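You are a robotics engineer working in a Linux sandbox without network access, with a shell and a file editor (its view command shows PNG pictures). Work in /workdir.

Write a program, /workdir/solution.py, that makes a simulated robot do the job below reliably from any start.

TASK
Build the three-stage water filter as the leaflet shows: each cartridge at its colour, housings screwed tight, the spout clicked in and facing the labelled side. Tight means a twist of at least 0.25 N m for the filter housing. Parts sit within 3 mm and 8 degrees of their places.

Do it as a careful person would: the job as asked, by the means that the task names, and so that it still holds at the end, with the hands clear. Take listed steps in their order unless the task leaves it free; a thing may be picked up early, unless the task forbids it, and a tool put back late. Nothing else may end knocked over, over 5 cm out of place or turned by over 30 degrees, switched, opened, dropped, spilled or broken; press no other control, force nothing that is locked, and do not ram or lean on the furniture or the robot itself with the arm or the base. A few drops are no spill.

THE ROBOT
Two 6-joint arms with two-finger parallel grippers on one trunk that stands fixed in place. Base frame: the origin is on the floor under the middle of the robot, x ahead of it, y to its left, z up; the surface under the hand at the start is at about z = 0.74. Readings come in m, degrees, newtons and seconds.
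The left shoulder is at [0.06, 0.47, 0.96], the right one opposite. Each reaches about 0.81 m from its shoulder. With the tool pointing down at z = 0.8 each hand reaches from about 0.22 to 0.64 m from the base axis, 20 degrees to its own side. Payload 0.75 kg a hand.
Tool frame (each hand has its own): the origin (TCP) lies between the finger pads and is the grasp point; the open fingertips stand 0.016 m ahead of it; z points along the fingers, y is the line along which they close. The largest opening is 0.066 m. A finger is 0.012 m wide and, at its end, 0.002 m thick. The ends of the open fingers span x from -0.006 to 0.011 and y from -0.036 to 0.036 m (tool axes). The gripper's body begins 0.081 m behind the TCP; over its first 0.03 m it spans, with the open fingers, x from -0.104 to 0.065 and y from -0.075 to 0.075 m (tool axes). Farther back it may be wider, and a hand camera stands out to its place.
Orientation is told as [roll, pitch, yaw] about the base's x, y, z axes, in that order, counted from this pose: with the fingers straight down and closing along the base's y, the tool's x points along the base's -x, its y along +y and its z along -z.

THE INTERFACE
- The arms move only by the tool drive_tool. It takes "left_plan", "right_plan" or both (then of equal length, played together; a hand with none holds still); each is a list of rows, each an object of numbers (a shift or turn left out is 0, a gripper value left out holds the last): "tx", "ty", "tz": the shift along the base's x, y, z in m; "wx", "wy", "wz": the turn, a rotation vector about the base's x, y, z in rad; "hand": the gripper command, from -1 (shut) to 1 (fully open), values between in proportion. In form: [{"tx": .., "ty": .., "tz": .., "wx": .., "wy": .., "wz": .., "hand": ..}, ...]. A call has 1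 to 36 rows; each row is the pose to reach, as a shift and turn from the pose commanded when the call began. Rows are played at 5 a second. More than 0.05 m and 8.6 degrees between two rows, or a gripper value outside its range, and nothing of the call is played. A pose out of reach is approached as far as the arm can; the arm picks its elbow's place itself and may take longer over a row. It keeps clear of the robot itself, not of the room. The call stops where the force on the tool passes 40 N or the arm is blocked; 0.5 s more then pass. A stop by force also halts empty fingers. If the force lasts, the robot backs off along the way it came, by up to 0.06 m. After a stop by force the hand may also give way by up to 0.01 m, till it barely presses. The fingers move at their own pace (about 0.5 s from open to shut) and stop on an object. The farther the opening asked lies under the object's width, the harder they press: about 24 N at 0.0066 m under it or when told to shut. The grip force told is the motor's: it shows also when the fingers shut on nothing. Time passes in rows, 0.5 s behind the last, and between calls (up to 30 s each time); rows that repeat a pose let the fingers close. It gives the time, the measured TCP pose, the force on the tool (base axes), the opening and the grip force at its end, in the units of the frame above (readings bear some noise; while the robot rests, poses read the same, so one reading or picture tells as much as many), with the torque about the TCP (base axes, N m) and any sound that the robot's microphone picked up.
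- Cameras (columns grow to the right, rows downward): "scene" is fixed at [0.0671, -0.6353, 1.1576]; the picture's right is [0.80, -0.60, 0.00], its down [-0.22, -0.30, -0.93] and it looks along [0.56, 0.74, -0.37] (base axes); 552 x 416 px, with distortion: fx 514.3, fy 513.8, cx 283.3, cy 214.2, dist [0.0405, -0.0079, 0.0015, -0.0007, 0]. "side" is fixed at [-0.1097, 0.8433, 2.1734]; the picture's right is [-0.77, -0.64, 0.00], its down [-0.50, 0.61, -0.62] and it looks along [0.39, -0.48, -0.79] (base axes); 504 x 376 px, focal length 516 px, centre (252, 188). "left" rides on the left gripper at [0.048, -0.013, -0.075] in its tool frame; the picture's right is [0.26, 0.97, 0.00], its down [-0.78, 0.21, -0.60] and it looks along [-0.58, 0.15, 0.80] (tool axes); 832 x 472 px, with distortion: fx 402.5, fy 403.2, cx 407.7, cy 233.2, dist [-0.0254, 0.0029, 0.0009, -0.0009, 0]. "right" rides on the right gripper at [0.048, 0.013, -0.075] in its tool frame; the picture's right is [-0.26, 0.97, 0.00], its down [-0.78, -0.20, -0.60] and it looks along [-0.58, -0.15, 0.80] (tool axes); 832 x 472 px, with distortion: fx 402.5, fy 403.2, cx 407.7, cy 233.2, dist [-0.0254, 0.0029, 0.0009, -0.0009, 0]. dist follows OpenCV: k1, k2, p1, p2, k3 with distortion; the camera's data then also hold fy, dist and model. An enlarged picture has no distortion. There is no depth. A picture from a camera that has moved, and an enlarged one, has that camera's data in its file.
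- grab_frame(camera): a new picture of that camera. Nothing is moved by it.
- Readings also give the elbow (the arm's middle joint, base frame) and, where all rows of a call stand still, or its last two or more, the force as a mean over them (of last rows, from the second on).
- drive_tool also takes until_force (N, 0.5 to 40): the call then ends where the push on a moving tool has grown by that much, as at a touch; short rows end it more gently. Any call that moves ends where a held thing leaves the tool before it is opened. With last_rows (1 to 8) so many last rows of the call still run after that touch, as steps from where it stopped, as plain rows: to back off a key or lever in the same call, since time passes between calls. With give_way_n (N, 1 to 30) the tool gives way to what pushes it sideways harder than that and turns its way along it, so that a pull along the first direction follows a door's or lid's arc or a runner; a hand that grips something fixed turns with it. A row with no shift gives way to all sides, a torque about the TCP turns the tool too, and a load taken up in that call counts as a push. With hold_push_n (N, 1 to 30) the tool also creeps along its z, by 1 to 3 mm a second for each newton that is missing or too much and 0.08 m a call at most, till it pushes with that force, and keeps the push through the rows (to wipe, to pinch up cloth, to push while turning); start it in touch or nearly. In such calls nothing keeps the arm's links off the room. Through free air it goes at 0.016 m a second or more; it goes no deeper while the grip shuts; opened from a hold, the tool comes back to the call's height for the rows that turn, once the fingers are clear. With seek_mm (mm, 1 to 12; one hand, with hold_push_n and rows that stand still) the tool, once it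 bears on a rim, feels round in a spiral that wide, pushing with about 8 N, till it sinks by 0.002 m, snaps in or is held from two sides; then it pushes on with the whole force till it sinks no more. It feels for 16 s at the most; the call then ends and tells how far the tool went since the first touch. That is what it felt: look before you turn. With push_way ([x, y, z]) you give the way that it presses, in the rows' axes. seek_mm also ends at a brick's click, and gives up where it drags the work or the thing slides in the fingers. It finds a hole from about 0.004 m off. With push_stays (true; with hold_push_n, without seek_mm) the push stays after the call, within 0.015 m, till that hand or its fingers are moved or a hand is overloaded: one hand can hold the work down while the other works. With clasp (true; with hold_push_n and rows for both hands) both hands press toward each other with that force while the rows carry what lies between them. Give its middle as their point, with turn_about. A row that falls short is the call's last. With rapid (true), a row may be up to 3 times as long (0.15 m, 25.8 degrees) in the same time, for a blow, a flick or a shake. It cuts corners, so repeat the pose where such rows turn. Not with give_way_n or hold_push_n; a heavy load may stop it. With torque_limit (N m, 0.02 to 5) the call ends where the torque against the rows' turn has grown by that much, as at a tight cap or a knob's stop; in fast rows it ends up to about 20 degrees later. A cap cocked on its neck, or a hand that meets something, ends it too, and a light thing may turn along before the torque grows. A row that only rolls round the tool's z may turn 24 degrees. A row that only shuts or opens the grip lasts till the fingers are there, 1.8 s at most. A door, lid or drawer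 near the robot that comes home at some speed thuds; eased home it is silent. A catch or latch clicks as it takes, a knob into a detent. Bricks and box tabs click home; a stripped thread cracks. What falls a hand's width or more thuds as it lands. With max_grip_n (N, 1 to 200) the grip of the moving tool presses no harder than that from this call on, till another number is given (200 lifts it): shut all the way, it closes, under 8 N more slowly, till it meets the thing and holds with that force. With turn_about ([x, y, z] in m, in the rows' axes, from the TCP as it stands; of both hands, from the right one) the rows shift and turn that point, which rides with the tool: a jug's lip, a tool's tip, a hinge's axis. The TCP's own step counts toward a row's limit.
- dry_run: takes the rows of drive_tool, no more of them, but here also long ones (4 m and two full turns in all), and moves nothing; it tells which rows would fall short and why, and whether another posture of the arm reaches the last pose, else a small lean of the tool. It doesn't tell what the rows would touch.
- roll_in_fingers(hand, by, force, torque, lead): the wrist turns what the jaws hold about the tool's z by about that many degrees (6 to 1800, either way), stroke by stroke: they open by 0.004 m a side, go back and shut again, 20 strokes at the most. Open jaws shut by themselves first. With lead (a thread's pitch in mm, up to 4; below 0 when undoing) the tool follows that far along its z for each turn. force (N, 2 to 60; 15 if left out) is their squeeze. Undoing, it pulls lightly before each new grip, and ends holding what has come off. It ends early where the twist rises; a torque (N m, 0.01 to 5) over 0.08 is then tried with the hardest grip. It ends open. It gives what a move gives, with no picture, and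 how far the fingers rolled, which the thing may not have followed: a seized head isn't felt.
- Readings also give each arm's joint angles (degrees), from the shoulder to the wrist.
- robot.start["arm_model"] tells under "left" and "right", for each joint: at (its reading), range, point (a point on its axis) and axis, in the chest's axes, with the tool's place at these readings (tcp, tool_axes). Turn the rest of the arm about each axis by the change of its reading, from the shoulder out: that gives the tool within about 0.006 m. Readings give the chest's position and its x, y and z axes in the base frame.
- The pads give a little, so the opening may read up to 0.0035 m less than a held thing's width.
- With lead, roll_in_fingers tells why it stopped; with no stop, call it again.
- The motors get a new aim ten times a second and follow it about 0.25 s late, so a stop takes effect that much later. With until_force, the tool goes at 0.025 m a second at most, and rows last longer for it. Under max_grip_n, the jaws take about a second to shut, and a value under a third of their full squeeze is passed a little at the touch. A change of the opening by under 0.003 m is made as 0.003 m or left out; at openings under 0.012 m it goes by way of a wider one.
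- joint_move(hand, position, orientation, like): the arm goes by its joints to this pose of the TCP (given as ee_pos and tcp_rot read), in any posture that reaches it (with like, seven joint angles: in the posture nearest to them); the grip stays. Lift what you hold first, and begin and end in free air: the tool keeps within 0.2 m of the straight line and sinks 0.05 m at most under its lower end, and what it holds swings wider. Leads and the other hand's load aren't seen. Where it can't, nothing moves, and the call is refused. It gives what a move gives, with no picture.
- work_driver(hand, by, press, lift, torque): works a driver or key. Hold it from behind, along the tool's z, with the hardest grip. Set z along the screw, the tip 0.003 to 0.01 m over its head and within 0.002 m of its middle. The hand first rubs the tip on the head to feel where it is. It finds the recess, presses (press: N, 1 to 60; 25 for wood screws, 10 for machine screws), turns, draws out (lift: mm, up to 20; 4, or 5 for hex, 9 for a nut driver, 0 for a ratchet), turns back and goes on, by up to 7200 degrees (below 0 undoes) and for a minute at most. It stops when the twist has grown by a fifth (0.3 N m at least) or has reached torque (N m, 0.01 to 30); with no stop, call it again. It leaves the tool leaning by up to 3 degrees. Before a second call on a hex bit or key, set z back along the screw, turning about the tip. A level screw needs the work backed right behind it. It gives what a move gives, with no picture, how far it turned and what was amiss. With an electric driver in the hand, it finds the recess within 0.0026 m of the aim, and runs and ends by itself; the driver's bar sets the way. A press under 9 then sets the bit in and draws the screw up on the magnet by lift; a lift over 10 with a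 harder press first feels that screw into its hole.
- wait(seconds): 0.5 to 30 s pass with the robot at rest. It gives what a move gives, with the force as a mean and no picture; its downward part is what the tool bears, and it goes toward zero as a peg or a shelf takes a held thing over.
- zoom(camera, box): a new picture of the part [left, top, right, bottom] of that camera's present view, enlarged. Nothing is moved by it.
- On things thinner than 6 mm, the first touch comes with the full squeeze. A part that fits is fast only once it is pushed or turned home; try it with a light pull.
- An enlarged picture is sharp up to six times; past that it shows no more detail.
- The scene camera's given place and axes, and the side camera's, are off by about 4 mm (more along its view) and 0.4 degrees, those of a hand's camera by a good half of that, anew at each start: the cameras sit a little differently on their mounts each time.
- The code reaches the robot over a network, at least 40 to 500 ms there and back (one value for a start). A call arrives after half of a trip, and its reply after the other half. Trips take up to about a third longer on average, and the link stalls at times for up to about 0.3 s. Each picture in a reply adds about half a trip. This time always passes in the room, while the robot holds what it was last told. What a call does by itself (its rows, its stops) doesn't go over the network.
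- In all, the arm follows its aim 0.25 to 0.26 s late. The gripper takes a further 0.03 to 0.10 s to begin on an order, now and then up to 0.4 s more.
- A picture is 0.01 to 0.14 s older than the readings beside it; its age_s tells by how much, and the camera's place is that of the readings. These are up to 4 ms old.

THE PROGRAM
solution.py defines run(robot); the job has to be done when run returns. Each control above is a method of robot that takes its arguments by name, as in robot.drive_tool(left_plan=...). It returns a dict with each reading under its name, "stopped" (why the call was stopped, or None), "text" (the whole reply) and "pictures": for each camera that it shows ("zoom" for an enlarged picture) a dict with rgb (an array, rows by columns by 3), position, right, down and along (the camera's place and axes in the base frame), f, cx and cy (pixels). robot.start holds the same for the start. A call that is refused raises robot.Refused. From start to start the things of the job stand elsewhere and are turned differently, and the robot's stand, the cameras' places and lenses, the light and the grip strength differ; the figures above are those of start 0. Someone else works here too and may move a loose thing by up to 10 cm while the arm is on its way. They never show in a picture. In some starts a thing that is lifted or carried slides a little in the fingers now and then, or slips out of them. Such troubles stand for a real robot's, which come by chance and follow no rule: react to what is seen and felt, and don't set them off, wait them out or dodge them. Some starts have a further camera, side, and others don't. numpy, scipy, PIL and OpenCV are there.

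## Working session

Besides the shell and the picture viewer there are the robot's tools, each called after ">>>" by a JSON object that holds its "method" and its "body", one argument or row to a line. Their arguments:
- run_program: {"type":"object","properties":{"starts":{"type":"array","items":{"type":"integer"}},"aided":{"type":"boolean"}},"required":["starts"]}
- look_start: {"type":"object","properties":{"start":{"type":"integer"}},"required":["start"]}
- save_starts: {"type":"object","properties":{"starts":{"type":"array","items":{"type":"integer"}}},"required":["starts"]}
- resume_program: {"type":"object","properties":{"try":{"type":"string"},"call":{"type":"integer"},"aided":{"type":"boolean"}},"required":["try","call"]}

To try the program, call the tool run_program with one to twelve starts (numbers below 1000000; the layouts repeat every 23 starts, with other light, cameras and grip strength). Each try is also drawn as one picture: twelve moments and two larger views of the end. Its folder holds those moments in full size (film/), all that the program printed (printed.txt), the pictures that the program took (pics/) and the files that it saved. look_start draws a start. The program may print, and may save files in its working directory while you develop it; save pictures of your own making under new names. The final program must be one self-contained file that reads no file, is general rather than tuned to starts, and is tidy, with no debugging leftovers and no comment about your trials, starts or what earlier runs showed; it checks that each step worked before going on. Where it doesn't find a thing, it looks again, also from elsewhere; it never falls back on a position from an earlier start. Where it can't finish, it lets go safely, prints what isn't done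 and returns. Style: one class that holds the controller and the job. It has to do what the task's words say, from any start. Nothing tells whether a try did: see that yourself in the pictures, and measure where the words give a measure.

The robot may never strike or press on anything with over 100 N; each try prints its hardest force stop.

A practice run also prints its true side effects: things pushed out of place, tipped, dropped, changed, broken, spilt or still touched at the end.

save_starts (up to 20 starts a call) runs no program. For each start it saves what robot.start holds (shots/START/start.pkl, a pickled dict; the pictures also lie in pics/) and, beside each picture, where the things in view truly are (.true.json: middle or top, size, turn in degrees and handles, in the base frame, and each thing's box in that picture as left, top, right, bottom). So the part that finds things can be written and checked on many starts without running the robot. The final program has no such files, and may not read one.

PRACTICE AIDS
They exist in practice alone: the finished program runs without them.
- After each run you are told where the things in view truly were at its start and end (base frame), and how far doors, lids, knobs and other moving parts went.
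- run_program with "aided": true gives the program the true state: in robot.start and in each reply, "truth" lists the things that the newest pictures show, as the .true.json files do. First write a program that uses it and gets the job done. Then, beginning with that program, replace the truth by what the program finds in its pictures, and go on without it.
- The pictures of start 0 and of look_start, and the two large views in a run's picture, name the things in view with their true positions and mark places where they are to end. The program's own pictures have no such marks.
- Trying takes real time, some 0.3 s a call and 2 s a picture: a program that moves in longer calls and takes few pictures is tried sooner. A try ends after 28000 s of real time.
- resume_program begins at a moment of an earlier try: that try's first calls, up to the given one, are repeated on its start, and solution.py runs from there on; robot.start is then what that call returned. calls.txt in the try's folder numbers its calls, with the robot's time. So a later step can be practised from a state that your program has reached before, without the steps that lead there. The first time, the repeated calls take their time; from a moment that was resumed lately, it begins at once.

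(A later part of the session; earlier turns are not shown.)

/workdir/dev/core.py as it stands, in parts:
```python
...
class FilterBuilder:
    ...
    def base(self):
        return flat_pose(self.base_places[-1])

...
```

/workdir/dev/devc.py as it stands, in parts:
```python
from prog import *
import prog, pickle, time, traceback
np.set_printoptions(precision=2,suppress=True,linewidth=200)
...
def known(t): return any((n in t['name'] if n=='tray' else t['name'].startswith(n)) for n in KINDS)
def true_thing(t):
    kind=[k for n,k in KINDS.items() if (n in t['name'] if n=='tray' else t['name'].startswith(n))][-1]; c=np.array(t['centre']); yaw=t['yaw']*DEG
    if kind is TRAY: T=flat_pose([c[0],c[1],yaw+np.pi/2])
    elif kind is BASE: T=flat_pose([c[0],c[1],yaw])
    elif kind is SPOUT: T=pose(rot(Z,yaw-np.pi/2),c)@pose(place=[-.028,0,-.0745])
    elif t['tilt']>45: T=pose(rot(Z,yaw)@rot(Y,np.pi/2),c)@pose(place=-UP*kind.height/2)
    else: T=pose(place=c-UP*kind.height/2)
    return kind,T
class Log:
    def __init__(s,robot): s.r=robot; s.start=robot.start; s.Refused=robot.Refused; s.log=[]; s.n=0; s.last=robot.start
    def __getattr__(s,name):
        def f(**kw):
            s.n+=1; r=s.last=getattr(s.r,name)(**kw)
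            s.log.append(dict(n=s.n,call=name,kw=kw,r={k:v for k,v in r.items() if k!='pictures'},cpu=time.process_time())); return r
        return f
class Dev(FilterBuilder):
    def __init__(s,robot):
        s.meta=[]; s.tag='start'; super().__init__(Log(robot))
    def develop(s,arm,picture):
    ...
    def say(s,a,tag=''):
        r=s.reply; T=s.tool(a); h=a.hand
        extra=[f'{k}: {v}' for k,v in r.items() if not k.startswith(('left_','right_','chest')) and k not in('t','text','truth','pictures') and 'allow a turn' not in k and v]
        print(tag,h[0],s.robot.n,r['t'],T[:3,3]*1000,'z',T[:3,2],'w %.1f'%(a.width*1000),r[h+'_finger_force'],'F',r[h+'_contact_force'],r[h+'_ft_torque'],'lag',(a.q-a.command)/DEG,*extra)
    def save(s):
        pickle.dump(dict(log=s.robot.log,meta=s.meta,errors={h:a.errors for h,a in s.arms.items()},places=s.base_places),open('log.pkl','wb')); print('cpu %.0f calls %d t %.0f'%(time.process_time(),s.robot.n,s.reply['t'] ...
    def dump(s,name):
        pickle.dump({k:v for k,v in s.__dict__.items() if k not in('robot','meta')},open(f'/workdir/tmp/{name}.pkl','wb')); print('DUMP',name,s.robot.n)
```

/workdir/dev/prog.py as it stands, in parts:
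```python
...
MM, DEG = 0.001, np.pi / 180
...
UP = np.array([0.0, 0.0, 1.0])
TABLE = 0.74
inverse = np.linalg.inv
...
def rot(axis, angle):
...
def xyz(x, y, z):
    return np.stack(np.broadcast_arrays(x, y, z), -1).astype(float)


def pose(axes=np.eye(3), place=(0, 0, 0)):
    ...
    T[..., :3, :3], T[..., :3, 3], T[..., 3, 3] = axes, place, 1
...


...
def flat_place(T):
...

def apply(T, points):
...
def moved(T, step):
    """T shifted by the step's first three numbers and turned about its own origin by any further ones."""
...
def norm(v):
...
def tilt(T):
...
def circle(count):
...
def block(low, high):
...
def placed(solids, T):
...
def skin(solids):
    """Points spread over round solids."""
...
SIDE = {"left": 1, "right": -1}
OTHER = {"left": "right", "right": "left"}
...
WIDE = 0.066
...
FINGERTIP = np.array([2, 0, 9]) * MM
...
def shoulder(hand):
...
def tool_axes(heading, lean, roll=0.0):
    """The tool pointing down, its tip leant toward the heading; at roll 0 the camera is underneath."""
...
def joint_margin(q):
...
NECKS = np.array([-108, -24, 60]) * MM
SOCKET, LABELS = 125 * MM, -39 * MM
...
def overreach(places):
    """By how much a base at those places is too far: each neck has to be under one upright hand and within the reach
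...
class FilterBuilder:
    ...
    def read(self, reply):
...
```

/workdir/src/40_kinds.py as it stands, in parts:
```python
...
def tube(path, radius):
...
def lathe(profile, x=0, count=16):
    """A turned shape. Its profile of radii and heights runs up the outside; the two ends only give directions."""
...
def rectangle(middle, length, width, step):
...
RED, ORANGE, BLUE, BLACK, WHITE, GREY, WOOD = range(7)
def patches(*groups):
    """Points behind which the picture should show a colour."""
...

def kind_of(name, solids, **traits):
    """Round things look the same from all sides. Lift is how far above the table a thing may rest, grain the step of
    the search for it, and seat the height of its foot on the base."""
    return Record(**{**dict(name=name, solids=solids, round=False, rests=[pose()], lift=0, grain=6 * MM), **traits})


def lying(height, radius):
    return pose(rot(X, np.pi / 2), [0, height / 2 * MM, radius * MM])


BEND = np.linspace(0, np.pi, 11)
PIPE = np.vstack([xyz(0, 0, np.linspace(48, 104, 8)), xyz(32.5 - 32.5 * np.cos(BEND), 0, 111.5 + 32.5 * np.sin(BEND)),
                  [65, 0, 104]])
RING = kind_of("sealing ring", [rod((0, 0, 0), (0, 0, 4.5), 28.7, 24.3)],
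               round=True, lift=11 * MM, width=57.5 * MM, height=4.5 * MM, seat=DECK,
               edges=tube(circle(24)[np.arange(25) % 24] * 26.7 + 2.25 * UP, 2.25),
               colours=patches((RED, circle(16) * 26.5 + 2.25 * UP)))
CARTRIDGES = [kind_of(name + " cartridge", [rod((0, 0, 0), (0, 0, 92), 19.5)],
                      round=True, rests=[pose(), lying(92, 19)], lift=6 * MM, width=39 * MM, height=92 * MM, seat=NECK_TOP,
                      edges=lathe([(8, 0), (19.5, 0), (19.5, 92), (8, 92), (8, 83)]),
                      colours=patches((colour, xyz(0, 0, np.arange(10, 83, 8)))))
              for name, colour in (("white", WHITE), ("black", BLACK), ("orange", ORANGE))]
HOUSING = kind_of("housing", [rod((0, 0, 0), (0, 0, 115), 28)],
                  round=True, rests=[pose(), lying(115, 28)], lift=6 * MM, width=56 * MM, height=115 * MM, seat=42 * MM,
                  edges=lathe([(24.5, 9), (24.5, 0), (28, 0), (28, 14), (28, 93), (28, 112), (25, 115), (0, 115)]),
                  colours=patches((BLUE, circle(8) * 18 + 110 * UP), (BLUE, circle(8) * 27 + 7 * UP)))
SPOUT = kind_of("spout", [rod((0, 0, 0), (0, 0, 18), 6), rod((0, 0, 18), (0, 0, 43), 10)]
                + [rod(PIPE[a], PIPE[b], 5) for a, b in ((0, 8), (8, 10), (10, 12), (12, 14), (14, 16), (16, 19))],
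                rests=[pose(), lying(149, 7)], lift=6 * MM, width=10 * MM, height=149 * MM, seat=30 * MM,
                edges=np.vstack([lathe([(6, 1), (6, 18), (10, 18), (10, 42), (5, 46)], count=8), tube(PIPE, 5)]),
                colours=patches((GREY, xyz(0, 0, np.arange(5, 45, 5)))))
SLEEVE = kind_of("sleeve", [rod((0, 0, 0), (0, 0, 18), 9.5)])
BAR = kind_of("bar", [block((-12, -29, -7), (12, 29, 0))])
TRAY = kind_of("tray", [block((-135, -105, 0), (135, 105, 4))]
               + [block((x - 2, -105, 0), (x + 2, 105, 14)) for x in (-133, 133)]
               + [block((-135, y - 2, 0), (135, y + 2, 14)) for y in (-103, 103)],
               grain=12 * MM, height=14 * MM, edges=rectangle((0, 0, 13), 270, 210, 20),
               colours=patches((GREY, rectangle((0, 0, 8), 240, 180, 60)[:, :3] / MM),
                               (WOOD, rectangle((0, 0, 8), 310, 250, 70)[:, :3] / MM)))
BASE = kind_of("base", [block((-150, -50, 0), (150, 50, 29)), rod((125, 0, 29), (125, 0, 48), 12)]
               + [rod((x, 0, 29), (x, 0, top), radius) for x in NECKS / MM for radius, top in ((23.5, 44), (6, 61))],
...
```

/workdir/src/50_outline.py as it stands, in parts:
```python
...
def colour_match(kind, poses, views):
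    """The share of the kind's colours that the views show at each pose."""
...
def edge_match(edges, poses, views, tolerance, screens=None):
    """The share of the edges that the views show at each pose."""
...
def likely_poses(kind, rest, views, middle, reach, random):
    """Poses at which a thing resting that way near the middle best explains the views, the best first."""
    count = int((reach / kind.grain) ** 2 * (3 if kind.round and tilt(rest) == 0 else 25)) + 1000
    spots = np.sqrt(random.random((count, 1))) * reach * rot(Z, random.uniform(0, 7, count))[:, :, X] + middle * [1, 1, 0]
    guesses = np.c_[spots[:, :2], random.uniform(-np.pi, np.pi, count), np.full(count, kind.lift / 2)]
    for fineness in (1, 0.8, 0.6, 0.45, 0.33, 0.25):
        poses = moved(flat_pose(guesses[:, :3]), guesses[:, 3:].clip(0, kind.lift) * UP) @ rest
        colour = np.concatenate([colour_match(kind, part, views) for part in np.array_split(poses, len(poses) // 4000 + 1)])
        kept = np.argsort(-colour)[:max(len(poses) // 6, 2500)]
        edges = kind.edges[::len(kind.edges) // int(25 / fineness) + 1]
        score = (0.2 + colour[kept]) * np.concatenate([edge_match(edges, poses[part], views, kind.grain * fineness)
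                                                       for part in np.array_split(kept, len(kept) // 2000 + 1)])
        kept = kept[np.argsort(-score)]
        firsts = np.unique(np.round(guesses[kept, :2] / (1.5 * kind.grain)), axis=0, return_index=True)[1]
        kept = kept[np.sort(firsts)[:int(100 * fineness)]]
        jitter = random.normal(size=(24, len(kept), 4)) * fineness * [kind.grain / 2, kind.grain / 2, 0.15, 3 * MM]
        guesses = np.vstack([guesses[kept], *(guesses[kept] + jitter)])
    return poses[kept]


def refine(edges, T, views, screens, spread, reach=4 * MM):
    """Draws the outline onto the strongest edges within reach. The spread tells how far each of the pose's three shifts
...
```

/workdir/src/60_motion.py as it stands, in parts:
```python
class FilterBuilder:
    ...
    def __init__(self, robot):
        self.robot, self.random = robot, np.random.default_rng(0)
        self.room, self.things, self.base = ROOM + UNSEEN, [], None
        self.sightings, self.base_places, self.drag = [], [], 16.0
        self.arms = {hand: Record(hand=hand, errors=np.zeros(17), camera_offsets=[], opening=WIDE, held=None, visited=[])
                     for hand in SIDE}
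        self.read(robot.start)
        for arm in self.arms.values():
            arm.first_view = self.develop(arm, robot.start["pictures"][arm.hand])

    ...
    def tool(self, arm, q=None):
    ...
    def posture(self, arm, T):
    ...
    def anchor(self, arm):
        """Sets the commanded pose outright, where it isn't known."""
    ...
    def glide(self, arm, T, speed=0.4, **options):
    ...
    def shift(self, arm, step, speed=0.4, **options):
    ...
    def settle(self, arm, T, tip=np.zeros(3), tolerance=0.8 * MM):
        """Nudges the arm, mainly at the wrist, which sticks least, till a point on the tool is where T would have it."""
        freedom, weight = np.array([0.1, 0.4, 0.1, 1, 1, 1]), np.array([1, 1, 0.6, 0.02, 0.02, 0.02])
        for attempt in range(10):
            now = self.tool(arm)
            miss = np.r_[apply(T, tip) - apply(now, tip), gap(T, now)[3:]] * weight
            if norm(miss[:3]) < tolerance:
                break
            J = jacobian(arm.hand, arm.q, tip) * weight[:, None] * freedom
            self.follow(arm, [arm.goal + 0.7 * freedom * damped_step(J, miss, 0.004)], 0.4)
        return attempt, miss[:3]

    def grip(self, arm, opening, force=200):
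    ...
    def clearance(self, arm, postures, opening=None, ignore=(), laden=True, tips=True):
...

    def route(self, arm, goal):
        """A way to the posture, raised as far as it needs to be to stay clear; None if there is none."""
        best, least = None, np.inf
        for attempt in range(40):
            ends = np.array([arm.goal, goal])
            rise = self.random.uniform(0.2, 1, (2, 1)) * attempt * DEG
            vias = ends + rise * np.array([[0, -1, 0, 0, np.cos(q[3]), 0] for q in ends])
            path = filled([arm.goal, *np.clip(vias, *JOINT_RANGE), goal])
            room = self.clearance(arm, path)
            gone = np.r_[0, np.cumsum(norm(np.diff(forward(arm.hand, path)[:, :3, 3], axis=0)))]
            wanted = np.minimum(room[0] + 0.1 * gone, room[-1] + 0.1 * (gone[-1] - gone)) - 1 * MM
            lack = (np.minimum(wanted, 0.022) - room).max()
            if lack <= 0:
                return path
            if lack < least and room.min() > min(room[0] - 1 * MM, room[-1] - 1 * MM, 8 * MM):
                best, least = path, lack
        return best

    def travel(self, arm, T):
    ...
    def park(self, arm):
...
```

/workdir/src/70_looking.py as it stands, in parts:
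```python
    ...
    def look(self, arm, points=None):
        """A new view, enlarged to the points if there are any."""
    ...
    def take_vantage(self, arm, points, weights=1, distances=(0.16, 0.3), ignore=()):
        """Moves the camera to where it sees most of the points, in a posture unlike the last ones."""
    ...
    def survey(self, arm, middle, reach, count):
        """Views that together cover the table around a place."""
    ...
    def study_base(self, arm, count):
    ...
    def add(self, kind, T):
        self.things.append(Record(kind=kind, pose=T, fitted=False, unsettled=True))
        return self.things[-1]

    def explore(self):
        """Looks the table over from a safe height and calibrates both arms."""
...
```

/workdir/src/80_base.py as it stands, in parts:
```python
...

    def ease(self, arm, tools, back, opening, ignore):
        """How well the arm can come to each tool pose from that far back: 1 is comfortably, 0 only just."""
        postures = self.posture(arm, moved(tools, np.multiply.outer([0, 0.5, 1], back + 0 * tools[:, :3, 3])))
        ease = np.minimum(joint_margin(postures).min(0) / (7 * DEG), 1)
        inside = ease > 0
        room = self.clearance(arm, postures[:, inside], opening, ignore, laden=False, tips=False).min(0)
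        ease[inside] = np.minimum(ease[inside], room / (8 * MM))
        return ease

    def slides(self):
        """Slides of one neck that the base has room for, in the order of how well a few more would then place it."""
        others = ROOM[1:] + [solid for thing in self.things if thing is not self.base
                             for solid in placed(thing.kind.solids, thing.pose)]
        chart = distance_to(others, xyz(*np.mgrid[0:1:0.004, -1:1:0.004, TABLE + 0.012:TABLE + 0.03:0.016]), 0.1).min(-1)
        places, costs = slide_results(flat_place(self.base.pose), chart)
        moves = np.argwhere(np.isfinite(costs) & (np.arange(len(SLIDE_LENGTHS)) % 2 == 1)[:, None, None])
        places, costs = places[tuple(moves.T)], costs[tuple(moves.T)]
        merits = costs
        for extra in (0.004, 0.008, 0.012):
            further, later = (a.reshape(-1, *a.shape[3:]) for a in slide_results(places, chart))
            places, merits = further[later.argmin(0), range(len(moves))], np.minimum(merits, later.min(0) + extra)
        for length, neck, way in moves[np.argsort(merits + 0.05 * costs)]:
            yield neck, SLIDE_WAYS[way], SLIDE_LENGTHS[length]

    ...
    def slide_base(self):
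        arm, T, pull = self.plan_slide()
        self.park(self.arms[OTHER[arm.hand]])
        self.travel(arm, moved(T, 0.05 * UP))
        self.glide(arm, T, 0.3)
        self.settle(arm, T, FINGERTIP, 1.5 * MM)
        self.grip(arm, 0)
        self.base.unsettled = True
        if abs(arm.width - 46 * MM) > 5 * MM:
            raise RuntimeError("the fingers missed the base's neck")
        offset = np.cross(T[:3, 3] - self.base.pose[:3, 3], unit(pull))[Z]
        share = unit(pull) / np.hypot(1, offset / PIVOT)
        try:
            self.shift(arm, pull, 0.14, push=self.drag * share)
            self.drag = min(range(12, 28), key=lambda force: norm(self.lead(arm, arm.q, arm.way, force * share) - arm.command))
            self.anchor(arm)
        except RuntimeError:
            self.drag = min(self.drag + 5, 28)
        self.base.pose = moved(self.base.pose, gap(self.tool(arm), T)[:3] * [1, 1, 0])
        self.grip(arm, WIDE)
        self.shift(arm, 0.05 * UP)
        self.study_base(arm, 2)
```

View /workdir/start0/pics/000_scene.png

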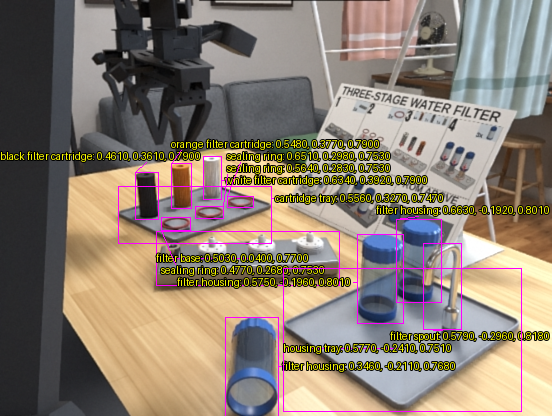

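```bash
cd /workdir && python3 tools/truth.py | grep -v "^[0-9]" | sed 's/leaflet [0-9.,-]*; //; s/ring [0-9.,-]*; //g' | cat -n; cat tmp/find.py; cat tmp/drag.py; cat tmp/leaf.py
```

```text
     1	   black c 0.46,0.36; c tray 0.56,0.33 y-80; base 0.50,0.04 y151; housing 0.35,-0.21 y-125 T90; housing 0.57,-0.20; housing 0.66,-0.19; spout 0.58,-0.30 y-87; housing tray 0.58,-0.24 y-87; orange c 0.55,0.38; white c 0.63,0.39
     2	   black c 0.46,0.40; base 0.52,0.01 y-13; housing 0.47,-0.30 y87 T90; housing 0.57,-0.24; housing 0.65,-0.23; spout 0.57,-0.34 y-87; orange c 0.55,0.42; white c 0.63,0.43
     3	   black c 0.48,0.41; c tray 0.57,0.36 y-93; base 0.56,0.04 y94; housing 0.47,-0.24 y-103 T90; housing 0.58,-0.22; housing 0.67,-0.23; spout 0.57,-0.32 y-93; housing tray 0.57,-0.27 y-93; orange c 0.57,0.41; white c 0.66,0.41
     4	   black c 0.47,0.32; c tray 0.55,0.26 y-98; base 0.52,-0.02 y179; housing 0.40,-0.33 y83 T90; housing 0.58,-0.31; housing 0.67,-0.32; spout 0.57,-0.41 y-94; housing tray 0.58,-0.36 y-94; orange c 0.56,0.31; white c 0.65,0.29
     5	   black c 0.48,0.43; base 0.48,-0.00 y-146; housing 0.47,-0.21; housing 0.56,-0.21; housing 0.64,-0.20; spout 0.56,-0.31 y-87; orange c 0.57,0.43; white c 0.66,0.43
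     6	   black c 0.47,0.33; base 0.48,-0.08 y11; housing 0.40,-0.31 y97 T90; housing 0.58,-0.32; housing 0.67,-0.32; spout 0.58,-0.42 y-91; orange c 0.55,0.33; white c 0.64,0.33
     7	   black c 0.47,0.39; base 0.52,0.08 y-9; housing 0.47,-0.29 y84 T90; housing 0.57,-0.22; housing 0.66,-0.23; spout 0.56,-0.32 y-96; orange c 0.56,0.38; white c 0.65,0.37
     8	   black c 0.47,0.43; c tray 0.56,0.37 y-94; base 0.60,0.04 y71; housing 0.49,-0.26 y2 T90; housing 0.55,-0.24; housing 0.63,-0.25; spout 0.53,-0.34 y-98; housing tray 0.54,-0.28 y-98; orange c 0.56,0.42; white c 0.65,0.41
     9	   black c 0.48,0.37; base 0.50,0.02 y-57; housing 0.48,-0.26; housing 0.57,-0.28; housing 0.65,-0.29; spout 0.55,-0.38 y-100; housing tray 0.56,-0.32 y-100; orange c 0.57,0.37; white c 0.66,0.36
    10	   black c 0.47,0.34; base 0.53,-0.05 y63; housing 0.45,-0.34 y90 T90; housing 0.55,-0.30; housing 0.64,-0.30; spout 0.54,-0.40 y-95; orange c 0.56,0.33; white c 0.65,0.32
    11	   black c 0.46,0.32; base 0.52,-0.04 y-112; housing 0.40,-0.31 y-101 T90; housing 0.58,-0.29; housing 0.67,-0.29; spout 0.58,-0.39 y-88; housing tray 0.58,-0.34 y-88; orange c 0.55,0.32; white c 0.64,0.33
    12	   black c 0.46,0.41; c tray 0.55,0.38 y-81; base 0.52,0.04 y-41; housing 0.45,-0.25 y-93 T90; housing 0.55,-0.21; housing 0.64,-0.21; spout 0.55,-0.31 y-91; orange c 0.54,0.43; white c 0.63,0.44
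    13	   black c 0.47,0.41; c tray 0.55,0.35 y-94; base 0.56,0.07 y152; housing 0.48,-0.22 y-115 T90; housing 0.57,-0.21; housing 0.66,-0.22; spout 0.56,-0.30 y-97; housing tray 0.57,-0.25 y-97; orange c 0.56,0.40; white c 0.64,0.39
    14	   black c 0.46,0.41; c tray 0.55,0.37 y-85; base 0.57,0.04 y-113; housing 0.47,-0.22; housing 0.56,-0.23; housing 0.65,-0.24; spout 0.55,-0.33 y-97; orange c 0.54,0.42; white c 0.63,0.42
    15	   black c 0.46,0.37; c tray 0.56,0.33 y-86; base 0.47,0.03 y-166; housing 0.40,-0.26 y-97 T90; housing 0.58,-0.23; housing 0.67,-0.23; spout 0.58,-0.33 y-90; housing tray 0.58,-0.27 y-90; orange c 0.55,0.38; white c 0.64,0.39
    16	   black c 0.49,0.32; base 0.49,-0.00 y32; housing 0.46,-0.38 y114 T90; housing 0.54,-0.32; housing 0.63,-0.31; spout 0.55,-0.42 y-82; orange c 0.58,0.31; white c 0.66,0.30
    17	   black c 0.48,0.44; c tray 0.56,0.38 y-99; base 0.54,0.10 y28; housing 0.39,-0.20 y-105 T90; housing 0.58,-0.22; housing 0.67,-0.21; spout 0.58,-0.32 y-87; orange c 0.57,0.42; white c 0.66,0.41
    18	   black c 0.48,0.35; c tray 0.56,0.29 y-99; base 0.51,-0.01 y-34; housing 0.42,-0.31; housing 0.56,-0.27; housing 0.64,-0.27; spout 0.56,-0.37 y-88; housing tray 0.56,-0.32 y-88; orange c 0.57,0.34; white c 0.66,0.32
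    19	   black c 0.49,0.37; c tray 0.57,0.32 y-95; base 0.49,0.02 y-116; housing 0.47,-0.35 y-72 T90; housing 0.56,-0.28; housing 0.65,-0.28; spout 0.56,-0.38 y-91; housing tray 0.56,-0.33 y-91; orange c 0.57,0.37; white c 0.66,0.36
    20	   black c 0.52,0.36; c tray 0.61,0.32 y-83; base 0.53,0.03 y-5; housing 0.50,-0.32 y-109 T90; housing 0.61,-0.29; housing 0.70,-0.31; spout 0.59,-0.39 y-104; orange c 0.60,0.37; white c 0.69,0.38
import sys; sys.path.insert(0,'/workdir/dev')
from off import *
ims=[]
for name in sys.argv[1:]:
    R=Run(name); th=R.things(); V=R.survey(); rng=np.random.default_rng(0); print(name)
    for hand,kinds in (('left',[TRAY,RING,*CARTRIDGES,BASE]),('right',[TRAY,HOUSING,SPOUT])):
        views=[v for v in V if v.arm.hand==hand]
        for kind in kinds:
            t0=time.time(); mid=lambda T:apply(T,UP*kind.height/2); out=[]
            for rest in kind.rests:
                P=likely_poses(kind,rest,views,xyz(.5,.3*SIDE[hand]*(kind is not BASE),0),.27,rng); done=[]
                for T in P:
                    if any(norm(mid(T)-d)<.03 for d in done) or len(done)>3: continue
                    done.append(mid(T)); d=min(norm(mid(T)-mid(t.pose)) for t in th if t.kind is kind)
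                    scr=[s for o in th if o.kind is not TRAY and norm(apply(o.pose,UP*o.kind.height/2)-mid(T))>.03 for s in placed(o.kind.solids,o.pose)]
                    T2=refine(kind.edges,T,views,scr+placed(kind.solids,T),[.01,.01,.004,.03,.03,.2])
                    e,c=edge_match(kind.edges,T2,views,1.5*MM,scr+placed(kind.solids,T2)),colour_match(kind,T2,views)
                    out.append((e*(c+.2),'%s%s e%.2f c%.2f d%.0f'%('*' if d<.015 else '','L' if tilt(rest) else 'U',e,c,d*1000),T2))
            out.sort(key=lambda o:-o[0]); print('  %-17s %.1fs'%(kind.name,time.time()-t0),' | '.join(o[1] for o in out[:5]))
import sys; sys.path[:0]=['/workdir/dev','/workdir/tools']
from devc import *
from truth import truth
for st in range(20):
    c=FilterBuilder(Record(start=pickle.load(open(f'/workdir/shots/{st}/start.pkl','rb')))); c.room=ROOM
    for a in c.arms.values(): a.q=c.posture(a,pose(tool_axes(0,0),[0.3,0.48*SIDE[a.hand],1.02]))
    tr=truth(st)
    for t in tr:
        th=c.add(*true_thing(t))
        if th.kind is BASE: c.base=th
    names=[t['name'] for t in tr]
    if 'cartridge tray' not in names:
        r=[t for t in tr if 'ring' in t['name'] or 'cartridge' in t['name']]; c.add(TRAY,flat_pose([*np.mean([t['centre'] for t in r],0)[:2],r[0]['yaw']*DEG+np.pi/2]))
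    if 'housing tray' not in names:
        t=[t for t in tr if 'spout' in t['name']][0]; c.add(TRAY,flat_pose([*t['centre'][:2],t['yaw']*DEG+np.pi/2])@pose(place=[0,.055,0]))
    out=[]; t0=time.time()
    for k in range(8):
        p=flat_place(c.base.pose)
        if overreach(p)<0: break
        try: arm,T,pull=c.plan_slide()
        except RuntimeError as e: out.append(str(e)); break
        n=apply(inverse(c.base.pose)@T,FINGERTIP)[0]
        for i in range(20):
            lever=n*rot(Z,p[2])[:2,0]; d=pull[:2]/20; sw=(lever[0]*d[1]-lever[1]*d[0])/(.11**2+n*n)
            p=np.r_[p[:2]+lever+d-n*rot(Z,p[2]+sw)[:2,0],p[2]+sw]
        c.base.pose=flat_pose(p); out.append('%s n%.0f %.0f@%.0f l%.0f'%(arm.hand[0],n*1000,norm(pull)*1000,bearing(pull)/DEG,180-tilt(T)/DEG))
    print(st,p*[1000,1000,1/DEG],'over %.0f'%(overreach(p)*1000),out,'%.1fs'%(time.time()-t0))
import sys; sys.path.insert(0,'/workdir/dev')
from off import *
R=Run('019_start7'); V=R.survey(); ims=[]
c=np.array([0.809,0.057,0.74])
for v in V:
    foot=xyz(-96.5,np.linspace(-210,210,22),0)*MM+c
    if shown(v,foot).sum()<7: continue
    im=np.ascontiguousarray(v.rgb[...,::-1])
    for col,P in (((0,255,0),foot),*[(col,np.linspace([-96.5,y,0],[x,y,265],15)*MM+c) for y in(-210,210) for col,x in(((0,0,255),96.5),((255,0,0),40))]):
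        for p in project(v,P): cv2.circle(im,tuple(p.clip(-999,9999).astype(int).tolist()),3,col,-1)
    ims.append(im)
sheet(ims[:4],2)
```

```bash
cd /workdir && python3 - <<'E'
import re
p='src/40_kinds.py'; s=open(p).read()
a=s.index('def kind_of'); 
s=s[:a]+'''def kind_of(name, solids, **traits):
    """Turns are those that leave a thing looking the same. Lift is how far above the table it may rest, and grain the
    step of the search for it. On the base its foot comes to the height seat, and meets what guides it at entry."""
    return Record(**{**dict(name=name, solids=solids, turns=pose()[None], rests=[pose()], lift=6 * MM, grain=6 * MM,
                            squeeze=200, lean=20 * DEG), **traits})


def lying(height, radius):
    return pose(rot(X, np.pi / 2), [0, height / 2 * MM, radius * MM])


def holds(point, leans, pad=(0, 0, 0)):
    """Poses of the tool that bring a place between its pads to the point."""
    lean, roll = (angles.ravel() * DEG for angles in np.meshgrid(leans, [0, 180]))
    return pose(tool_axes(0, lean, roll), np.multiply(point, MM)) @ pose(place=np.multiply(pad, -MM))


SPINS = pose(rot(Z, np.arange(0, 360, 10) * DEG))
BEND = np.linspace(0, np.pi, 11)
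PIPE = np.vstack([xyz(0, 0, np.linspace(48, 104, 8)), xyz(32.5 - 32.5 * np.cos(BEND), 0, 111.5 + 32.5 * np.sin(BEND)),
                  [65, 0, 104]])
RING = kind_of("sealing ring", [rod((0, 0, 0), (0, 0, 4.5), 28.7, 24.3)], turns=SPINS, lift=11 * MM,
               width=57.5 * MM, height=4.5 * MM, seat=DECK, entry=NECK_TOP,
               holds=holds((0, 0, 2.25), range(0, 51, 5), (1, 0, 12)), squeeze=3, lean=5 * DEG,
               edges=tube(circle(24)[np.arange(25) % 24] * 26.7 + 2.25 * UP, 2.25),
               colours=patches((RED, circle(16) * 26.5 + 2.25 * UP)))
CARTRIDGES = [kind_of(name + " cartridge", [rod((0, 0, 0), (0, 0, 92), 19.5)], turns=SPINS, rests=[pose(), lying(92, 19)],
                      width=39 * MM, height=92 * MM, seat=NECK_TOP, entry=SPIGOT_TOP,
                      holds=holds((0, 0, 80), range(0, 91, 10)),
                      edges=lathe([(8, 0), (19.5, 0), (19.5, 92), (8, 92), (8, 83)]),
                      colours=patches((colour, xyz(0, 0, np.arange(10, 83, 8)))))
              for name, colour in (("white", WHITE), ("black", BLACK), ("orange", ORANGE))]
HOUSING = kind_of("housing", [rod((0, 0, 0), (0, 0, 115), 28)], turns=SPINS, rests=[pose(), lying(115, 28)],
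                  width=56 * MM, height=115 * MM, seat=42 * MM, entry=137 * MM, holds=holds((0, 0, 104), range(0, 91, 10)),
                  edges=lathe([(24.5, 9), (24.5, 0), (28, 0), (28, 14), (28, 93), (28, 112), (25, 115), (0, 115)]),
                  colours=patches((BLUE, circle(8) * 18 + 110 * UP), (BLUE, circle(8) * 27 + 7 * UP)))
SPOUT = kind_of("spout", [rod((0, 0, 0), (0, 0, 18), 6), rod((0, 0, 18), (0, 0, 43), 10)]
                + [rod(PIPE[a], PIPE[b], 5) for a, b in ((0, 8), (8, 10), (10, 12), (12, 14), (14, 16), (16, 19))],
                rests=[pose(), lying(149, 7)], width=10 * MM, height=149 * MM, seat=30 * MM, entry=48 * MM,
                holds=holds((14, 0, 136), range(-40, 41, 10)), lean=0,
                edges=np.vstack([lathe([(6, 1), (6, 18), (10, 18), (10, 42), (5, 46)], count=8), tube(PIPE, 5)]),
                colours=patches((GREY, xyz(0, 0, np.arange(5, 45, 5)))))
# The sleeve in which the spout stands, and the space over a ring's rest, where the fingers would catch on the rest.
SLEEVE = kind_of("sleeve", [rod((0, 0, 0), (0, 0, 18), 9.5)])
REST = kind_of("rest", [block((-9, -40, 0), (9, 40, 20))])
TRAY = kind_of("tray", [block((-135, -105, 0), (135, 105, 4))]
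               + [block((x - 2, -105, 0), (x + 2, 105, 14)) for x in (-133, 133)]
               + [block((-135, y - 2, 0), (135, y + 2, 14)) for y in (-103, 103)],
               lift=0, grain=12 * MM, width=210 * MM, height=14 * MM, edges=rectangle((0, 0, 13), 270, 210, 20),
               colours=patches((GREY, rectangle((0, 0, 8), 240, 180, 60)[:, :3] / MM),
                               (WOOD, rectangle((0, 0, 8), 310, 250, 70)[:, :3] / MM)))
BASE = kind_of("base", [block((-150, -50, 0), (150, 50, 29)), rod((125, 0, 29), (125, 0, 48), 12)]
               + [rod((x, 0, 29), (x, 0, top), radius) for x in NECKS / MM for radius, top in ((23.5, 44), (6, 61))],
               lift=0, grain=8 * MM, width=100 * MM, height=61 * MM,
               edges=np.vstack([rectangle((0, 0, 28.5), 294, 94, 25), lathe([(11.7, 29), (11.7, 48), (7.7, 48), (6, 45)], 125)]
                               + [lathe([(23.5, 29), (23.5, 42), (20.5, 45), (6, 45), (6, 59)], x, 12) for x in NECKS / MM]
                               + [rectangle((x, LABELS / MM, 29), 50, 11, 10) for x in NECKS / MM]),
               colours=patches((GREY, rectangle((0, 10, 29), 270, 56, 50)[:, :3] / MM),
                               (WOOD, rectangle((0, 0, 29), 360, 160, 70)[:, :3] / MM)))
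# The table, the robot's stand, and the slope at the table's far side behind which the leaflet stands.
ROOM = [block((140, -650, 640), (950, 650, 740)), block((-200, -650, 640), (190, 650, 835)),
        *placed([block((0, -270, 0), (150, 270, 310))], pose(rot(Y, 29 * DEG), [0.715, 0, TABLE]))]
UNSEEN = [block((140, -650, 640), (950, 650, 895))]
'''
open(p,'w').write(s)
E
python3 tools/calls.py 016_start14 1 200 | tail -30 | cut -c1-260; cat runs/016_start14/printed.txt | tail -30 | cut -c1-220
```

```text
5 18 : 0.42 0.42 0.42 0.58 0.58 0.89 1.42 1.58 1.58 1.99 2.00 2.00 1.89 1.79 1.79 1.09 0.98 0.93 0.53 0.54
4 22 : -0.19 0.41 0.61 0.61 0.55 0.85 0.85 0.82 0.94 0.95 0.95 0.91 0.91 0.91 0.99 1.03 1.00 0.90 0.90 0.90 0.91 1.11 0.60 0.71
0 22 : -0.06 -0.06 -0.05 -0.04 0.07 0.13 0.18 0.24 0.35 0.41 0.46 0.56 0.57 0.57 0.58 0.58 0.58 0.57 0.57 0.56 0.56 0.42 0.29 0.28
2 22 : 0.77 0.94 1.56 1.58 1.61 1.86 2.40 2.44 2.63 2.65 3.25 3.28 3.25 2.95 2.96 2.83 2.54 2.12 2.16 1.62 1.24 1.16 0.93 0.91
    wrist 0.14 -0.10 -0.55 -0.21 0.37 0.04 -0.39 0.03 -0.18 0.03 -0.39 0.03 0.21 0.55 0.43 0.01 0.21 0.50 0.02 0.39 0.52 0.51 -0.20 -0.02
1 22 : 1.14 1.16 1.15 1.22 1.37 1.42 1.78 1.93 1.99 2.44 2.75 2.92 2.93 2.89 2.90 2.94 2.93 2.91 2.90 2.91 2.85 2.48 2.47 2.40
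    wrist -0.01 -0.02 -0.17 -0.29 -0.10 -0.29 -0.17 -0.10 -0.47 0.10 0.19 0.07 0.16 0.13 0.03 0.59 -0.01 0.21 0.18 0.61 0.32 0.14 0.35 0.42Traceback (most recent call last):
  File "/workdir/tools/calls.py", line 3, in <module>
    L=pickle.load(open(f'/workdir/runs/{sys.argv[1]}/log.pkl','rb'))['log']; a,b=int(sys.argv[2]),int(sys.argv[3])
      ~~~~~~~~~~~~~~~~~~~~~~~~~~~~~~~~~~~~~~~~~~~~~~~~~~~~~~~~~~~~~~^^^^^^^
TypeError: list indices must be integers or slices, not str
```

```bash
cd /workdir && python3 - <<'E'
p='src/50_outline.py'; s=open(p).read()
s=s.replace("(3 if kind.round and tilt(rest) == 0 else 25)","(3 if kind.turns is SPINS and tilt(rest) < 0.5 else 25)")
open(p,'w').write(s)
p='src/40_kinds.py'; s=open(p).read()
s=s.replace('''SPINS = pose(''','''def centre(kind, T):
    return apply(T, kind.height / 2 * UP)


def opening_for(kind):
    return min(kind.width + 20 * MM, WIDE)


SPINS = pose(''')
open(p,'w').write(s)
p='src/80_base.py'; s=open(p).read()
a=s.index('    def ease'); b=s.index('    def slides')
s=s[:a]+s[b:]
s=s.replace("        self.park(self.arms[OTHER[arm.hand]])\n","        self.make_way(arm)\n")
s+='''
    def fetch_base(self):
        for attempt in range(12):
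            try:
                if self.base.unsettled:
                    self.check_base()
                if overreach(flat_place(self.base.pose)) < (attempt - 2) * 2 * MM:
                    break
                self.slide_base()
            except self.troubles as trouble:
                self.withdraw(trouble)
        for arm in self.arms.values():
            self.make_way(arm)
            self.study_base(arm, 4)
'''
open(p,'w').write(s)
p='src/60_motion.py'; s=open(p).read()
s=s.replace('''    def route(self''','''    def ease(self, arm, tools, back, opening, ignore):
        """How well the arm can come to each tool pose from that far back: near 1 is comfortably, 0 only just."""
        postures = self.posture(arm, moved(tools, np.multiply.outer([0, 0.5, 1], back + 0 * tools[..., :3, 3])))
        ease = joint_margin(postures).min(0) / (7 * DEG)
        inside = ease > 0
        room = self.clearance(arm, postures[:, inside], opening, ignore, laden=False, tips=False).min(0)
        ease[inside] = np.minimum(ease[inside], room / (5 * MM))
        return np.tanh(ease)

    def route(self''')
s+='''
    def make_way(self, arm):
        self.park(self.arms[OTHER[arm.hand]])
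'''
s=s.replace("        self.robot, self.random = robot, np.random.default_rng(0)\n","        self.robot, self.random = robot, np.random.default_rng(0)\n        self.troubles = (RuntimeError, robot.Refused)\n")
s=s.replace("        return attempt, miss[:3]\n","").replace("        for attempt in range(10):\n            now","        for _ in range(10):\n            now")
open(p,'w').write(s)
p='src/70_looking.py'; s=open(p).read()
s=s.replace("fitted=False","seat=None")
open(p,'w').write(s)
E
cat > src/75_stock.py <<'E'

    # Keeping stock

    def screens(self, part, T):
        return [solid for thing in self.things if thing.kind is not REST
                for solid in placed(thing.kind.solids, T if thing is part else thing.pose)]

    def recognise(self, part, guesses, views, reach=4 * MM):
        """Fits the part's outline from each guess, and takes the best pose as the part's if it is good enough."""
        kind, best = part.kind, 0
        for T in guesses:
            T = refine(kind.edges, T, views, self.screens(part, T), [0.01] * 3 + [0.1] * 3, reach)
            edges, colours = edge_match(kind.edges, T, views, 1.5 * MM, self.screens(part, T)), colour_match(kind, T, views)
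            score = (edges - 0.1 * np.sin(tilt(T))) * (1 + colours)
            if edges > 0.55 and colours > 0.35 and score > best:
                best, part.pose = score, T
        return best > 0

    def spot(self, part, views, middle, reach, rests=None):
        kind, guesses = part.kind, []
        twins = [centre(kind, thing.pose) for thing in self.things if thing.kind is kind and thing is not part]
        for rest in rests or kind.rests:
            guesses += [T for T in likely_poses(kind, rest, views, middle, reach, self.random)
                        if all(norm(centre(kind, T) - twin) > 0.7 * kind.width for twin in twins)][:3]
        return self.recognise(part, guesses, views)

    def onlooker(self, point):
        """The free arm that is best placed to look at the point; the other one makes way."""
        arm = min((arm for arm in self.arms.values() if not arm.held),
                  key=lambda arm: norm(point - shoulder(arm.hand)) + 0.5 * norm(point - self.tool(arm)[:3, 3]))
        self.make_way(arm)
        return arm

    def search(self, part):
        """Looks for the part from a safe height: around where it was, then all over the table."""
        for arm in self.arms.values():
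            self.park(arm)
        last, room, self.room = centre(part.kind, part.pose), self.room, ROOM + UNSEEN
        try:
            for middle, reach in [(last, 0.14), (last, 0.2)] + [(xyz(0.45, y, TABLE), 0.28) for y in (0, 0.35, -0.35)]:
                if self.spot(part, self.survey(self.onlooker(middle), middle, reach, 3 + (reach > 0.15)), middle, reach):
                    return
        finally:
            self.room = room
        raise RuntimeError(f"the {part.kind.name} isn't to be seen")

    def inspect(self, part):
        """Whether two close views show the part about where it is thought to be."""
        points, middle = apply(part.pose, skin(part.kind.solids)), centre(part.kind, part.pose)
        arm, views = self.onlooker(middle), []
        for _ in range(2):
            self.take_vantage(arm, points, ignore=[part])
            views.append(self.look(arm, points))
        attitude = moved(part.pose, -xyz(*middle[:2], TABLE + part.kind.lift / 2))
        return self.recognise(part, [part.pose], views) or self.spot(part, views, middle, 0.02, [attitude])

    def locate(self, part):
        if not self.inspect(part):
            self.search(part)
            if not self.inspect(part):
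                raise RuntimeError(f"the {part.kind.name} isn't seen well enough")

    def take_stock(self, views):
        for hand, kinds in (("left", [TRAY, *CARTRIDGES] + [RING] * 3), ("right", [TRAY] + [HOUSING] * 3 + [SPOUT])):
            middle = xyz(0.5, 0.3 * SIDE[hand], TABLE)
            for kind in kinds:
                thing = self.add(kind, pose(place=middle))
                if not self.spot(thing, [view for view in views if view.arm.hand == hand], middle, 0.27):
                    self.search(thing)
                if kind is TRAY:
                    tray = thing
                elif kind in (RING, SPOUT):
                    thing.stand = self.add(REST if kind is RING else SLEEVE, pose(tray.pose[:3, :3], thing.pose[:3, 3]))
        self.room = ROOM

    def check_base(self):
        if self.base.unsettled:
            self.study_base(self.onlooker(self.base.pose[:3, 3]), 2)
E
sed -i 's/elif kind in (RING, SPOUT):/elif kind is RING or kind is SPOUT:/' src/75_stock.py
cat > src/85_parts.py <<'E'

    # Handling parts

    def plan_hold(self, part, goals, rise):
        """The arm and the tool's pose on the part with which it is best taken, and then lowered to one of the goals."""
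        kind, options = part.kind, []
        picks, puts = (part.pose @ kind.turns)[:, None] @ kind.holds, goals[:, None] @ kind.holds
        awkward = 0.4 * abs(np.pi - tilt(kind.holds) - kind.lean) + 2 * abs(picks[..., Z, Y])
        if kind is not RING:
            awkward += 0.8 * np.maximum(kind.holds[:, Z, X], 0)
        for arm in self.arms.values():
            reach, lift, put = (self.ease(arm, tools, back, opening_for(kind), [part])
                                for tools, back in ((picks, -0.06 * picks[..., :3, Z]), (picks, 0.04 * UP), (puts, rise * UP)))
            ease = np.minimum(np.minimum(reach, lift), put.max(0))
            merit = np.where(ease > 0.1, ease + 0.1 * (reach + lift) - awkward, -np.inf)
            options.append((merit.max(), arm, picks.reshape(-1, 4, 4)[merit.argmax()]))
        merit, arm, T = max(options, key=lambda option: option[0])
        if merit == -np.inf:
            raise RuntimeError(f"the {kind.name} can't be reached")
        return arm, inverse(part.pose) @ T

    def pick(self, part, goals, rise):
        arm, hold = self.plan_hold(part, goals, rise)
        self.make_way(arm)
        arm.opening = opening_for(part.kind)
        self.travel(arm, part.pose @ hold @ pose(place=-0.06 * UP))
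        if not self.recognise(part, [part.pose], [self.look(arm, apply(part.pose, skin(part.kind.solids)))]):
            raise RuntimeError(f"the {part.kind.name} is no longer where it was")
        for back in (0.035, 0):
            T = part.pose @ hold @ pose(place=-back * UP)
            self.glide(arm, T, 0.3)
            self.settle(arm, T, FINGERTIP, 1.2 * MM)
        self.grip(arm, 0, part.kind.squeeze)
        arm.held, arm.grasp = part, inverse(hold)
        self.check_grip(arm)
        self.shift(arm, 0.04 * UP, 0.25)
        return arm

    def check_grip(self, arm):
        kind = arm.held.kind
        if not 0.75 * kind.width - 3 * MM < arm.width < kind.width + 4 * MM:
            arm.held = None
            raise RuntimeError(f"the {kind.name} isn't in the fingers")

    def measure_held(self, arm):
        part = arm.held
        self.check_grip(arm)
        view = self.look(arm, apply(self.tool(arm) @ arm.grasp, skin(part.kind.solids)))
        if not self.recognise(part, [self.tool(arm) @ arm.grasp], [view]):
            raise RuntimeError(f"the {part.kind.name} isn't seen in the fingers")
        arm.grasp = inverse(self.tool(arm)) @ part.pose

    def put(self, arm, goals, rise):
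        """Brings the held part over the easiest of the goals, lines it up just above what guides it, and lowers it."""
        part = arm.held
        ease = self.ease(arm, goals @ inverse(arm.grasp), rise * UP, opening_for(part.kind), ())
        goal = goals[np.argmax(ease - 0.01 * norm(self.posture(arm, goals @ inverse(arm.grasp)) - arm.q))]
        self.make_way(arm)
        self.travel(arm, moved(goal, rise * UP) @ inverse(arm.grasp))
        self.measure_held(arm)
        T = moved(goal, (rise - 12 * MM) * UP) @ inverse(arm.grasp)
        self.glide(arm, T, 0.2)
        self.settle(arm, T, arm.grasp[:3, 3])
        self.glide(arm, moved(self.tool(arm, arm.goal), (12 * MM - rise) * UP), 0.15, push=-2 * UP)
        part.pose = goal
        self.let_go(arm)

    def let_go(self, arm):
        opening, arm.held = opening_for(arm.held.kind) if arm.held else WIDE, None
        self.grip(arm, opening)
        self.shift(arm, 0.04 * UP, 0.25)

    def withdraw(self, trouble):
        print(f"Starting afresh: {trouble}")
        for arm in self.arms.values():
            self.anchor(arm)
            if not arm.held and self.tool(arm)[Z, 3] < 0.95:
                self.let_go(arm)
E
cat > src/90_job.py <<'E'

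    # The job

    def fit(self, kind, x):
        part = min((thing for thing in self.things if thing.kind is kind and thing.seat is None),
                   key=lambda thing: thing.pose[X, 3])
        seat = pose(rot(Z, -np.pi / 2), [x, 0, kind.seat])
        goals, rise = self.base.pose @ seat @ kind.turns, kind.entry - kind.seat + 16 * MM
        self.locate(part)
        self.put(self.pick(part, goals, rise), goals, rise)
        part.seat = seat
        self.inspect(part)
E
python3 - <<'E'
p='/workdir/dev/devc.py'; s=open(p).read()
a=s.index("    def save(s):")
s=s[:a]+'''    def rel(s,kind,T):
        """estimate and truth of the centre, both in the base's frame"""
        if s.base is None: return ''
        e=apply(inverse(s.base.pose),centre(kind,T)); out='est %s t%.1f'%(np.round(e*1000,1),tilt(T)/DEG)
        tr=s.robot.last.get('truth')
        for t in tr or []:
            if t['name']=='filter base': s.tb=true_thing(t)[1]
        if tr and hasattr(s,'tb'):
            c=[(apply(inverse(s.tb),centre(*true_thing(t)))-e,t['tilt']) for t in tr if known(t) and true_thing(t)[0].name==kind.name]
            if c: d,t=min(c,key=lambda x:norm(x[0])); out+=' true-est %s t%.1f'%(np.round(d*1000,1),t)
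        return out
    def recognise(s,part,guesses,views,*a,**k):
        ok=super().recognise(part,guesses,views,*a,**k); K,T=part.kind,part.pose
        print(' rec',s.robot.n,sys._getframe(1).f_code.co_name,K.name,'OK' if ok else 'FAIL','e%.2f c%.2f'%(edge_match(K.edges,T,views,1.5*MM,s.screens(part,T)),colour_match(K,T,views)),s.rel(K,T))
        s.recs.append(dict(n=[v.n for v in views],kind=K.name,guesses=np.array(guesses),pose=T,ok=ok,by=sys._getframe(1).f_code.co_name,index=[t is part for t in s.things].index(True),things=[(t.kind.name,t.pose.copy()) for t in s.things]))
        return ok
    def settle(s,arm,T,tip=np.zeros(3),*a,**k):
        n=s.robot.n; m=lambda:np.round((apply(s.tool(arm),tip)-apply(T,tip))*1000,1); m0=m(); super().settle(arm,T,tip,*a,**k); print('  settle',n,arm.hand[0],m0,'->',m(),s.robot.n-n)
    def plan_hold(s,part,*a):
        arm,h=super().plan_hold(part,*a); print('HOLD',s.robot.n,part.kind.name,arm.hand,'lean %.0f camz %.2f'%(180-tilt(h)/DEG,h[2,0]),'q',np.round(s.posture(arm,part.pose@h)/DEG)); return arm,h
    def let_go(s,arm,*a,**k):
        s.say(arm,'  letgo'); super().let_go(arm,*a,**k)
'''+s[a:]
s=s.replace("s.meta=[];","s.meta=[]; s.recs=[];").replace("meta=s.meta,","meta=s.meta,recs=s.recs,").replace("not in('robot','meta')","not in('robot','meta','recs','troubles')")
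open(p,'w').write(s)
E
cat > solution.py <<'E'
import sys; sys.path.insert(0,'/workdir/dev')
from devc import *
def run(robot):
    c=Dev(robot)
    try:
        c.tag='explore'; views=c.explore(); c.tag='stock'; c.take_stock(views); c.tag='drag'; c.fetch_base(); c.tag='job'
        print('base',flat_place(c.base.pose)*[1000,1000,1/DEG])
        for kind,x in [(RING,x) for x in NECKS]+list(zip(CARTRIDGES,NECKS))+[(HOUSING,x) for x in NECKS]+[(SPOUT,SOCKET)]:
            try: c.fit(kind,x)
            except c.troubles as e: c.withdraw(e)
    except Exception: traceback.print_exc(file=sys.stdout)
    finally: c.save()
E
tools/build.sh
```

```text
(no output)
```

>>> {"method": "run_program", "body": {
  "starts": [4],
  "aided": true
}}

```text
start 4: the program ran to its end; ended at 154 s after 57 calls; force stops 0; side effects: none; picture: runs/020_start4/film.png
truly, at the start (base frame, m): filter base middle [0.482, -0.003, 0.77], turned -146.0 degrees; sealing ring middle [0.489, 0.333, 0.753], turned -88.0 degrees; white filter cartridge middle [0.661, 0.434, 0.79], turned -88.0 degrees; sealing ring middle [0.576, 0.336, 0.753], turned -88.0 degrees; black filter cartridge middle [0.485, 0.428, 0.79], turned -88.0 degrees; sealing ring middle [0.664, 0.339, 0.753], turned -88.0 degrees; orange filter cartridge middle [0.573, 0.431, 0.79], turned -88.0 degrees; filter housing middle [0.467, -0.213, 0.801], turned -87.0 degrees; filter housing middle [0.555, -0.209, 0.801], turned -87.0 degrees; filter housing middle [0.643, -0.204, 0.801], turned -87.0 degrees; filter spout middle [0.559, -0.309, 0.818], turned -87.0 degrees
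truly, at the end (base frame, m): filter base middle [0.482, -0.003, 0.77], turned -146.0 degrees; sealing ring middle [0.489, 0.333, 0.753], turned -88.0 degrees; white filter cartridge middle [0.661, 0.434, 0.79], turned -88.0 degrees; sealing ring middle [0.576, 0.336, 0.753], turned -88.0 degrees; black filter cartridge middle [0.485, 0.428, 0.79], turned -88.0 degrees; sealing ring middle [0.664, 0.339, 0.753], turned -88.0 degrees; orange filter cartridge middle [0.573, 0.431, 0.79], turned -88.0 degrees; filter housing middle [0.467, -0.213, 0.801], turned -87.0 degrees; filter housing middle [0.555, -0.209, 0.801], turned -87.0 degrees; filter housing middle [0.643, -0.204, 0.801], turned -87.0 degrees; filter spout middle [0.559, -0.309, 0.818], turned -87.0 degrees; cartridge tray middle [0.575, 0.381, 0.747], turned -88.0 degrees; housing tray middle [0.557, -0.254, 0.751], turned -87.0 degrees
Traceback (most recent call last):
  File "solution.py", line 6, in run
    c.tag='explore'; views=c.explore(); c.tag='stock'; c.take_stock(views); c.tag='drag'; c.fetch_base(); c.tag='job'
                                                       ~~~~~~~~~~~~^^^^^^^
  File "/workdir/dev/prog.py", line 1042, in take_stock
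    if not self.spot(thing, [view for view in views if view.arm.hand == hand], middle, 0.27):
           ~~~~~~~~~^^^^^^^^^^^^^^^^^^^^^^^^^^^^^^^^^^^^^^^^^^^^^^^^^^^^^^^^^^^^^^^^^^^^^^^^
  File "/workdir/dev/prog.py", line 999, in spot
    return self.recognise(part, guesses, views)
           ~~~~~~~~~~~~~~^^^^^^^^^^^^^^^^^^^^^^
  File "/workdir/dev/devc.py", line 53, in recognise
    print(' rec',s.robot.n,sys._getframe(1).f_code.co_name,K.name,'OK' if ok else 'FAIL','e%.2f c%.2f'%(edge_match(K.edges,T,views,1.5*MM,s.screens(part,T)),colour_match(K,T,views)),s.rel(K,T))
                           ^^^
NameError: name 'sys' is not defined. Did you forget to import 'sys'?
cpu 6 calls 57 t 154
```

```bash
cd /workdir && sed -i 's/^import prog, pickle/import sys, prog, pickle/' dev/devc.py && python3 - <<'E'
p='/workdir/dev/devc.py'; s=open(p).read()
s=s.replace("class Log:","""import builtins
def divert():
    f=open('out.txt','w',buffering=1); real=builtins.print
    def pr(*a,**k): k['file']=f; real(*a,**k)
    globals()['print']=pr; prog.print=pr; return pr
class Log:""")
open(p,'w').write(s)
E
sed -i 's/    c=Dev(robot)/    c=Dev(robot); print=divert()/' solution.py; cat solution.py
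```

```text
import sys; sys.path.insert(0,'/workdir/dev')
from devc import *
def run(robot):
    c=Dev(robot); print=divert()
    try:
        c.tag='explore'; views=c.explore(); c.tag='stock'; c.take_stock(views); c.tag='drag'; c.fetch_base(); c.tag='job'
        print('base',flat_place(c.base.pose)*[1000,1000,1/DEG])
        for kind,x in [(RING,x) for x in NECKS]+list(zip(CARTRIDGES,NECKS))+[(HOUSING,x) for x in NECKS]+[(SPOUT,SOCKET)]:
            try: c.fit(kind,x)
            except c.troubles as e: c.withdraw(e)
    except Exception: traceback.print_exc(file=sys.stdout)
    finally: c.save()
```

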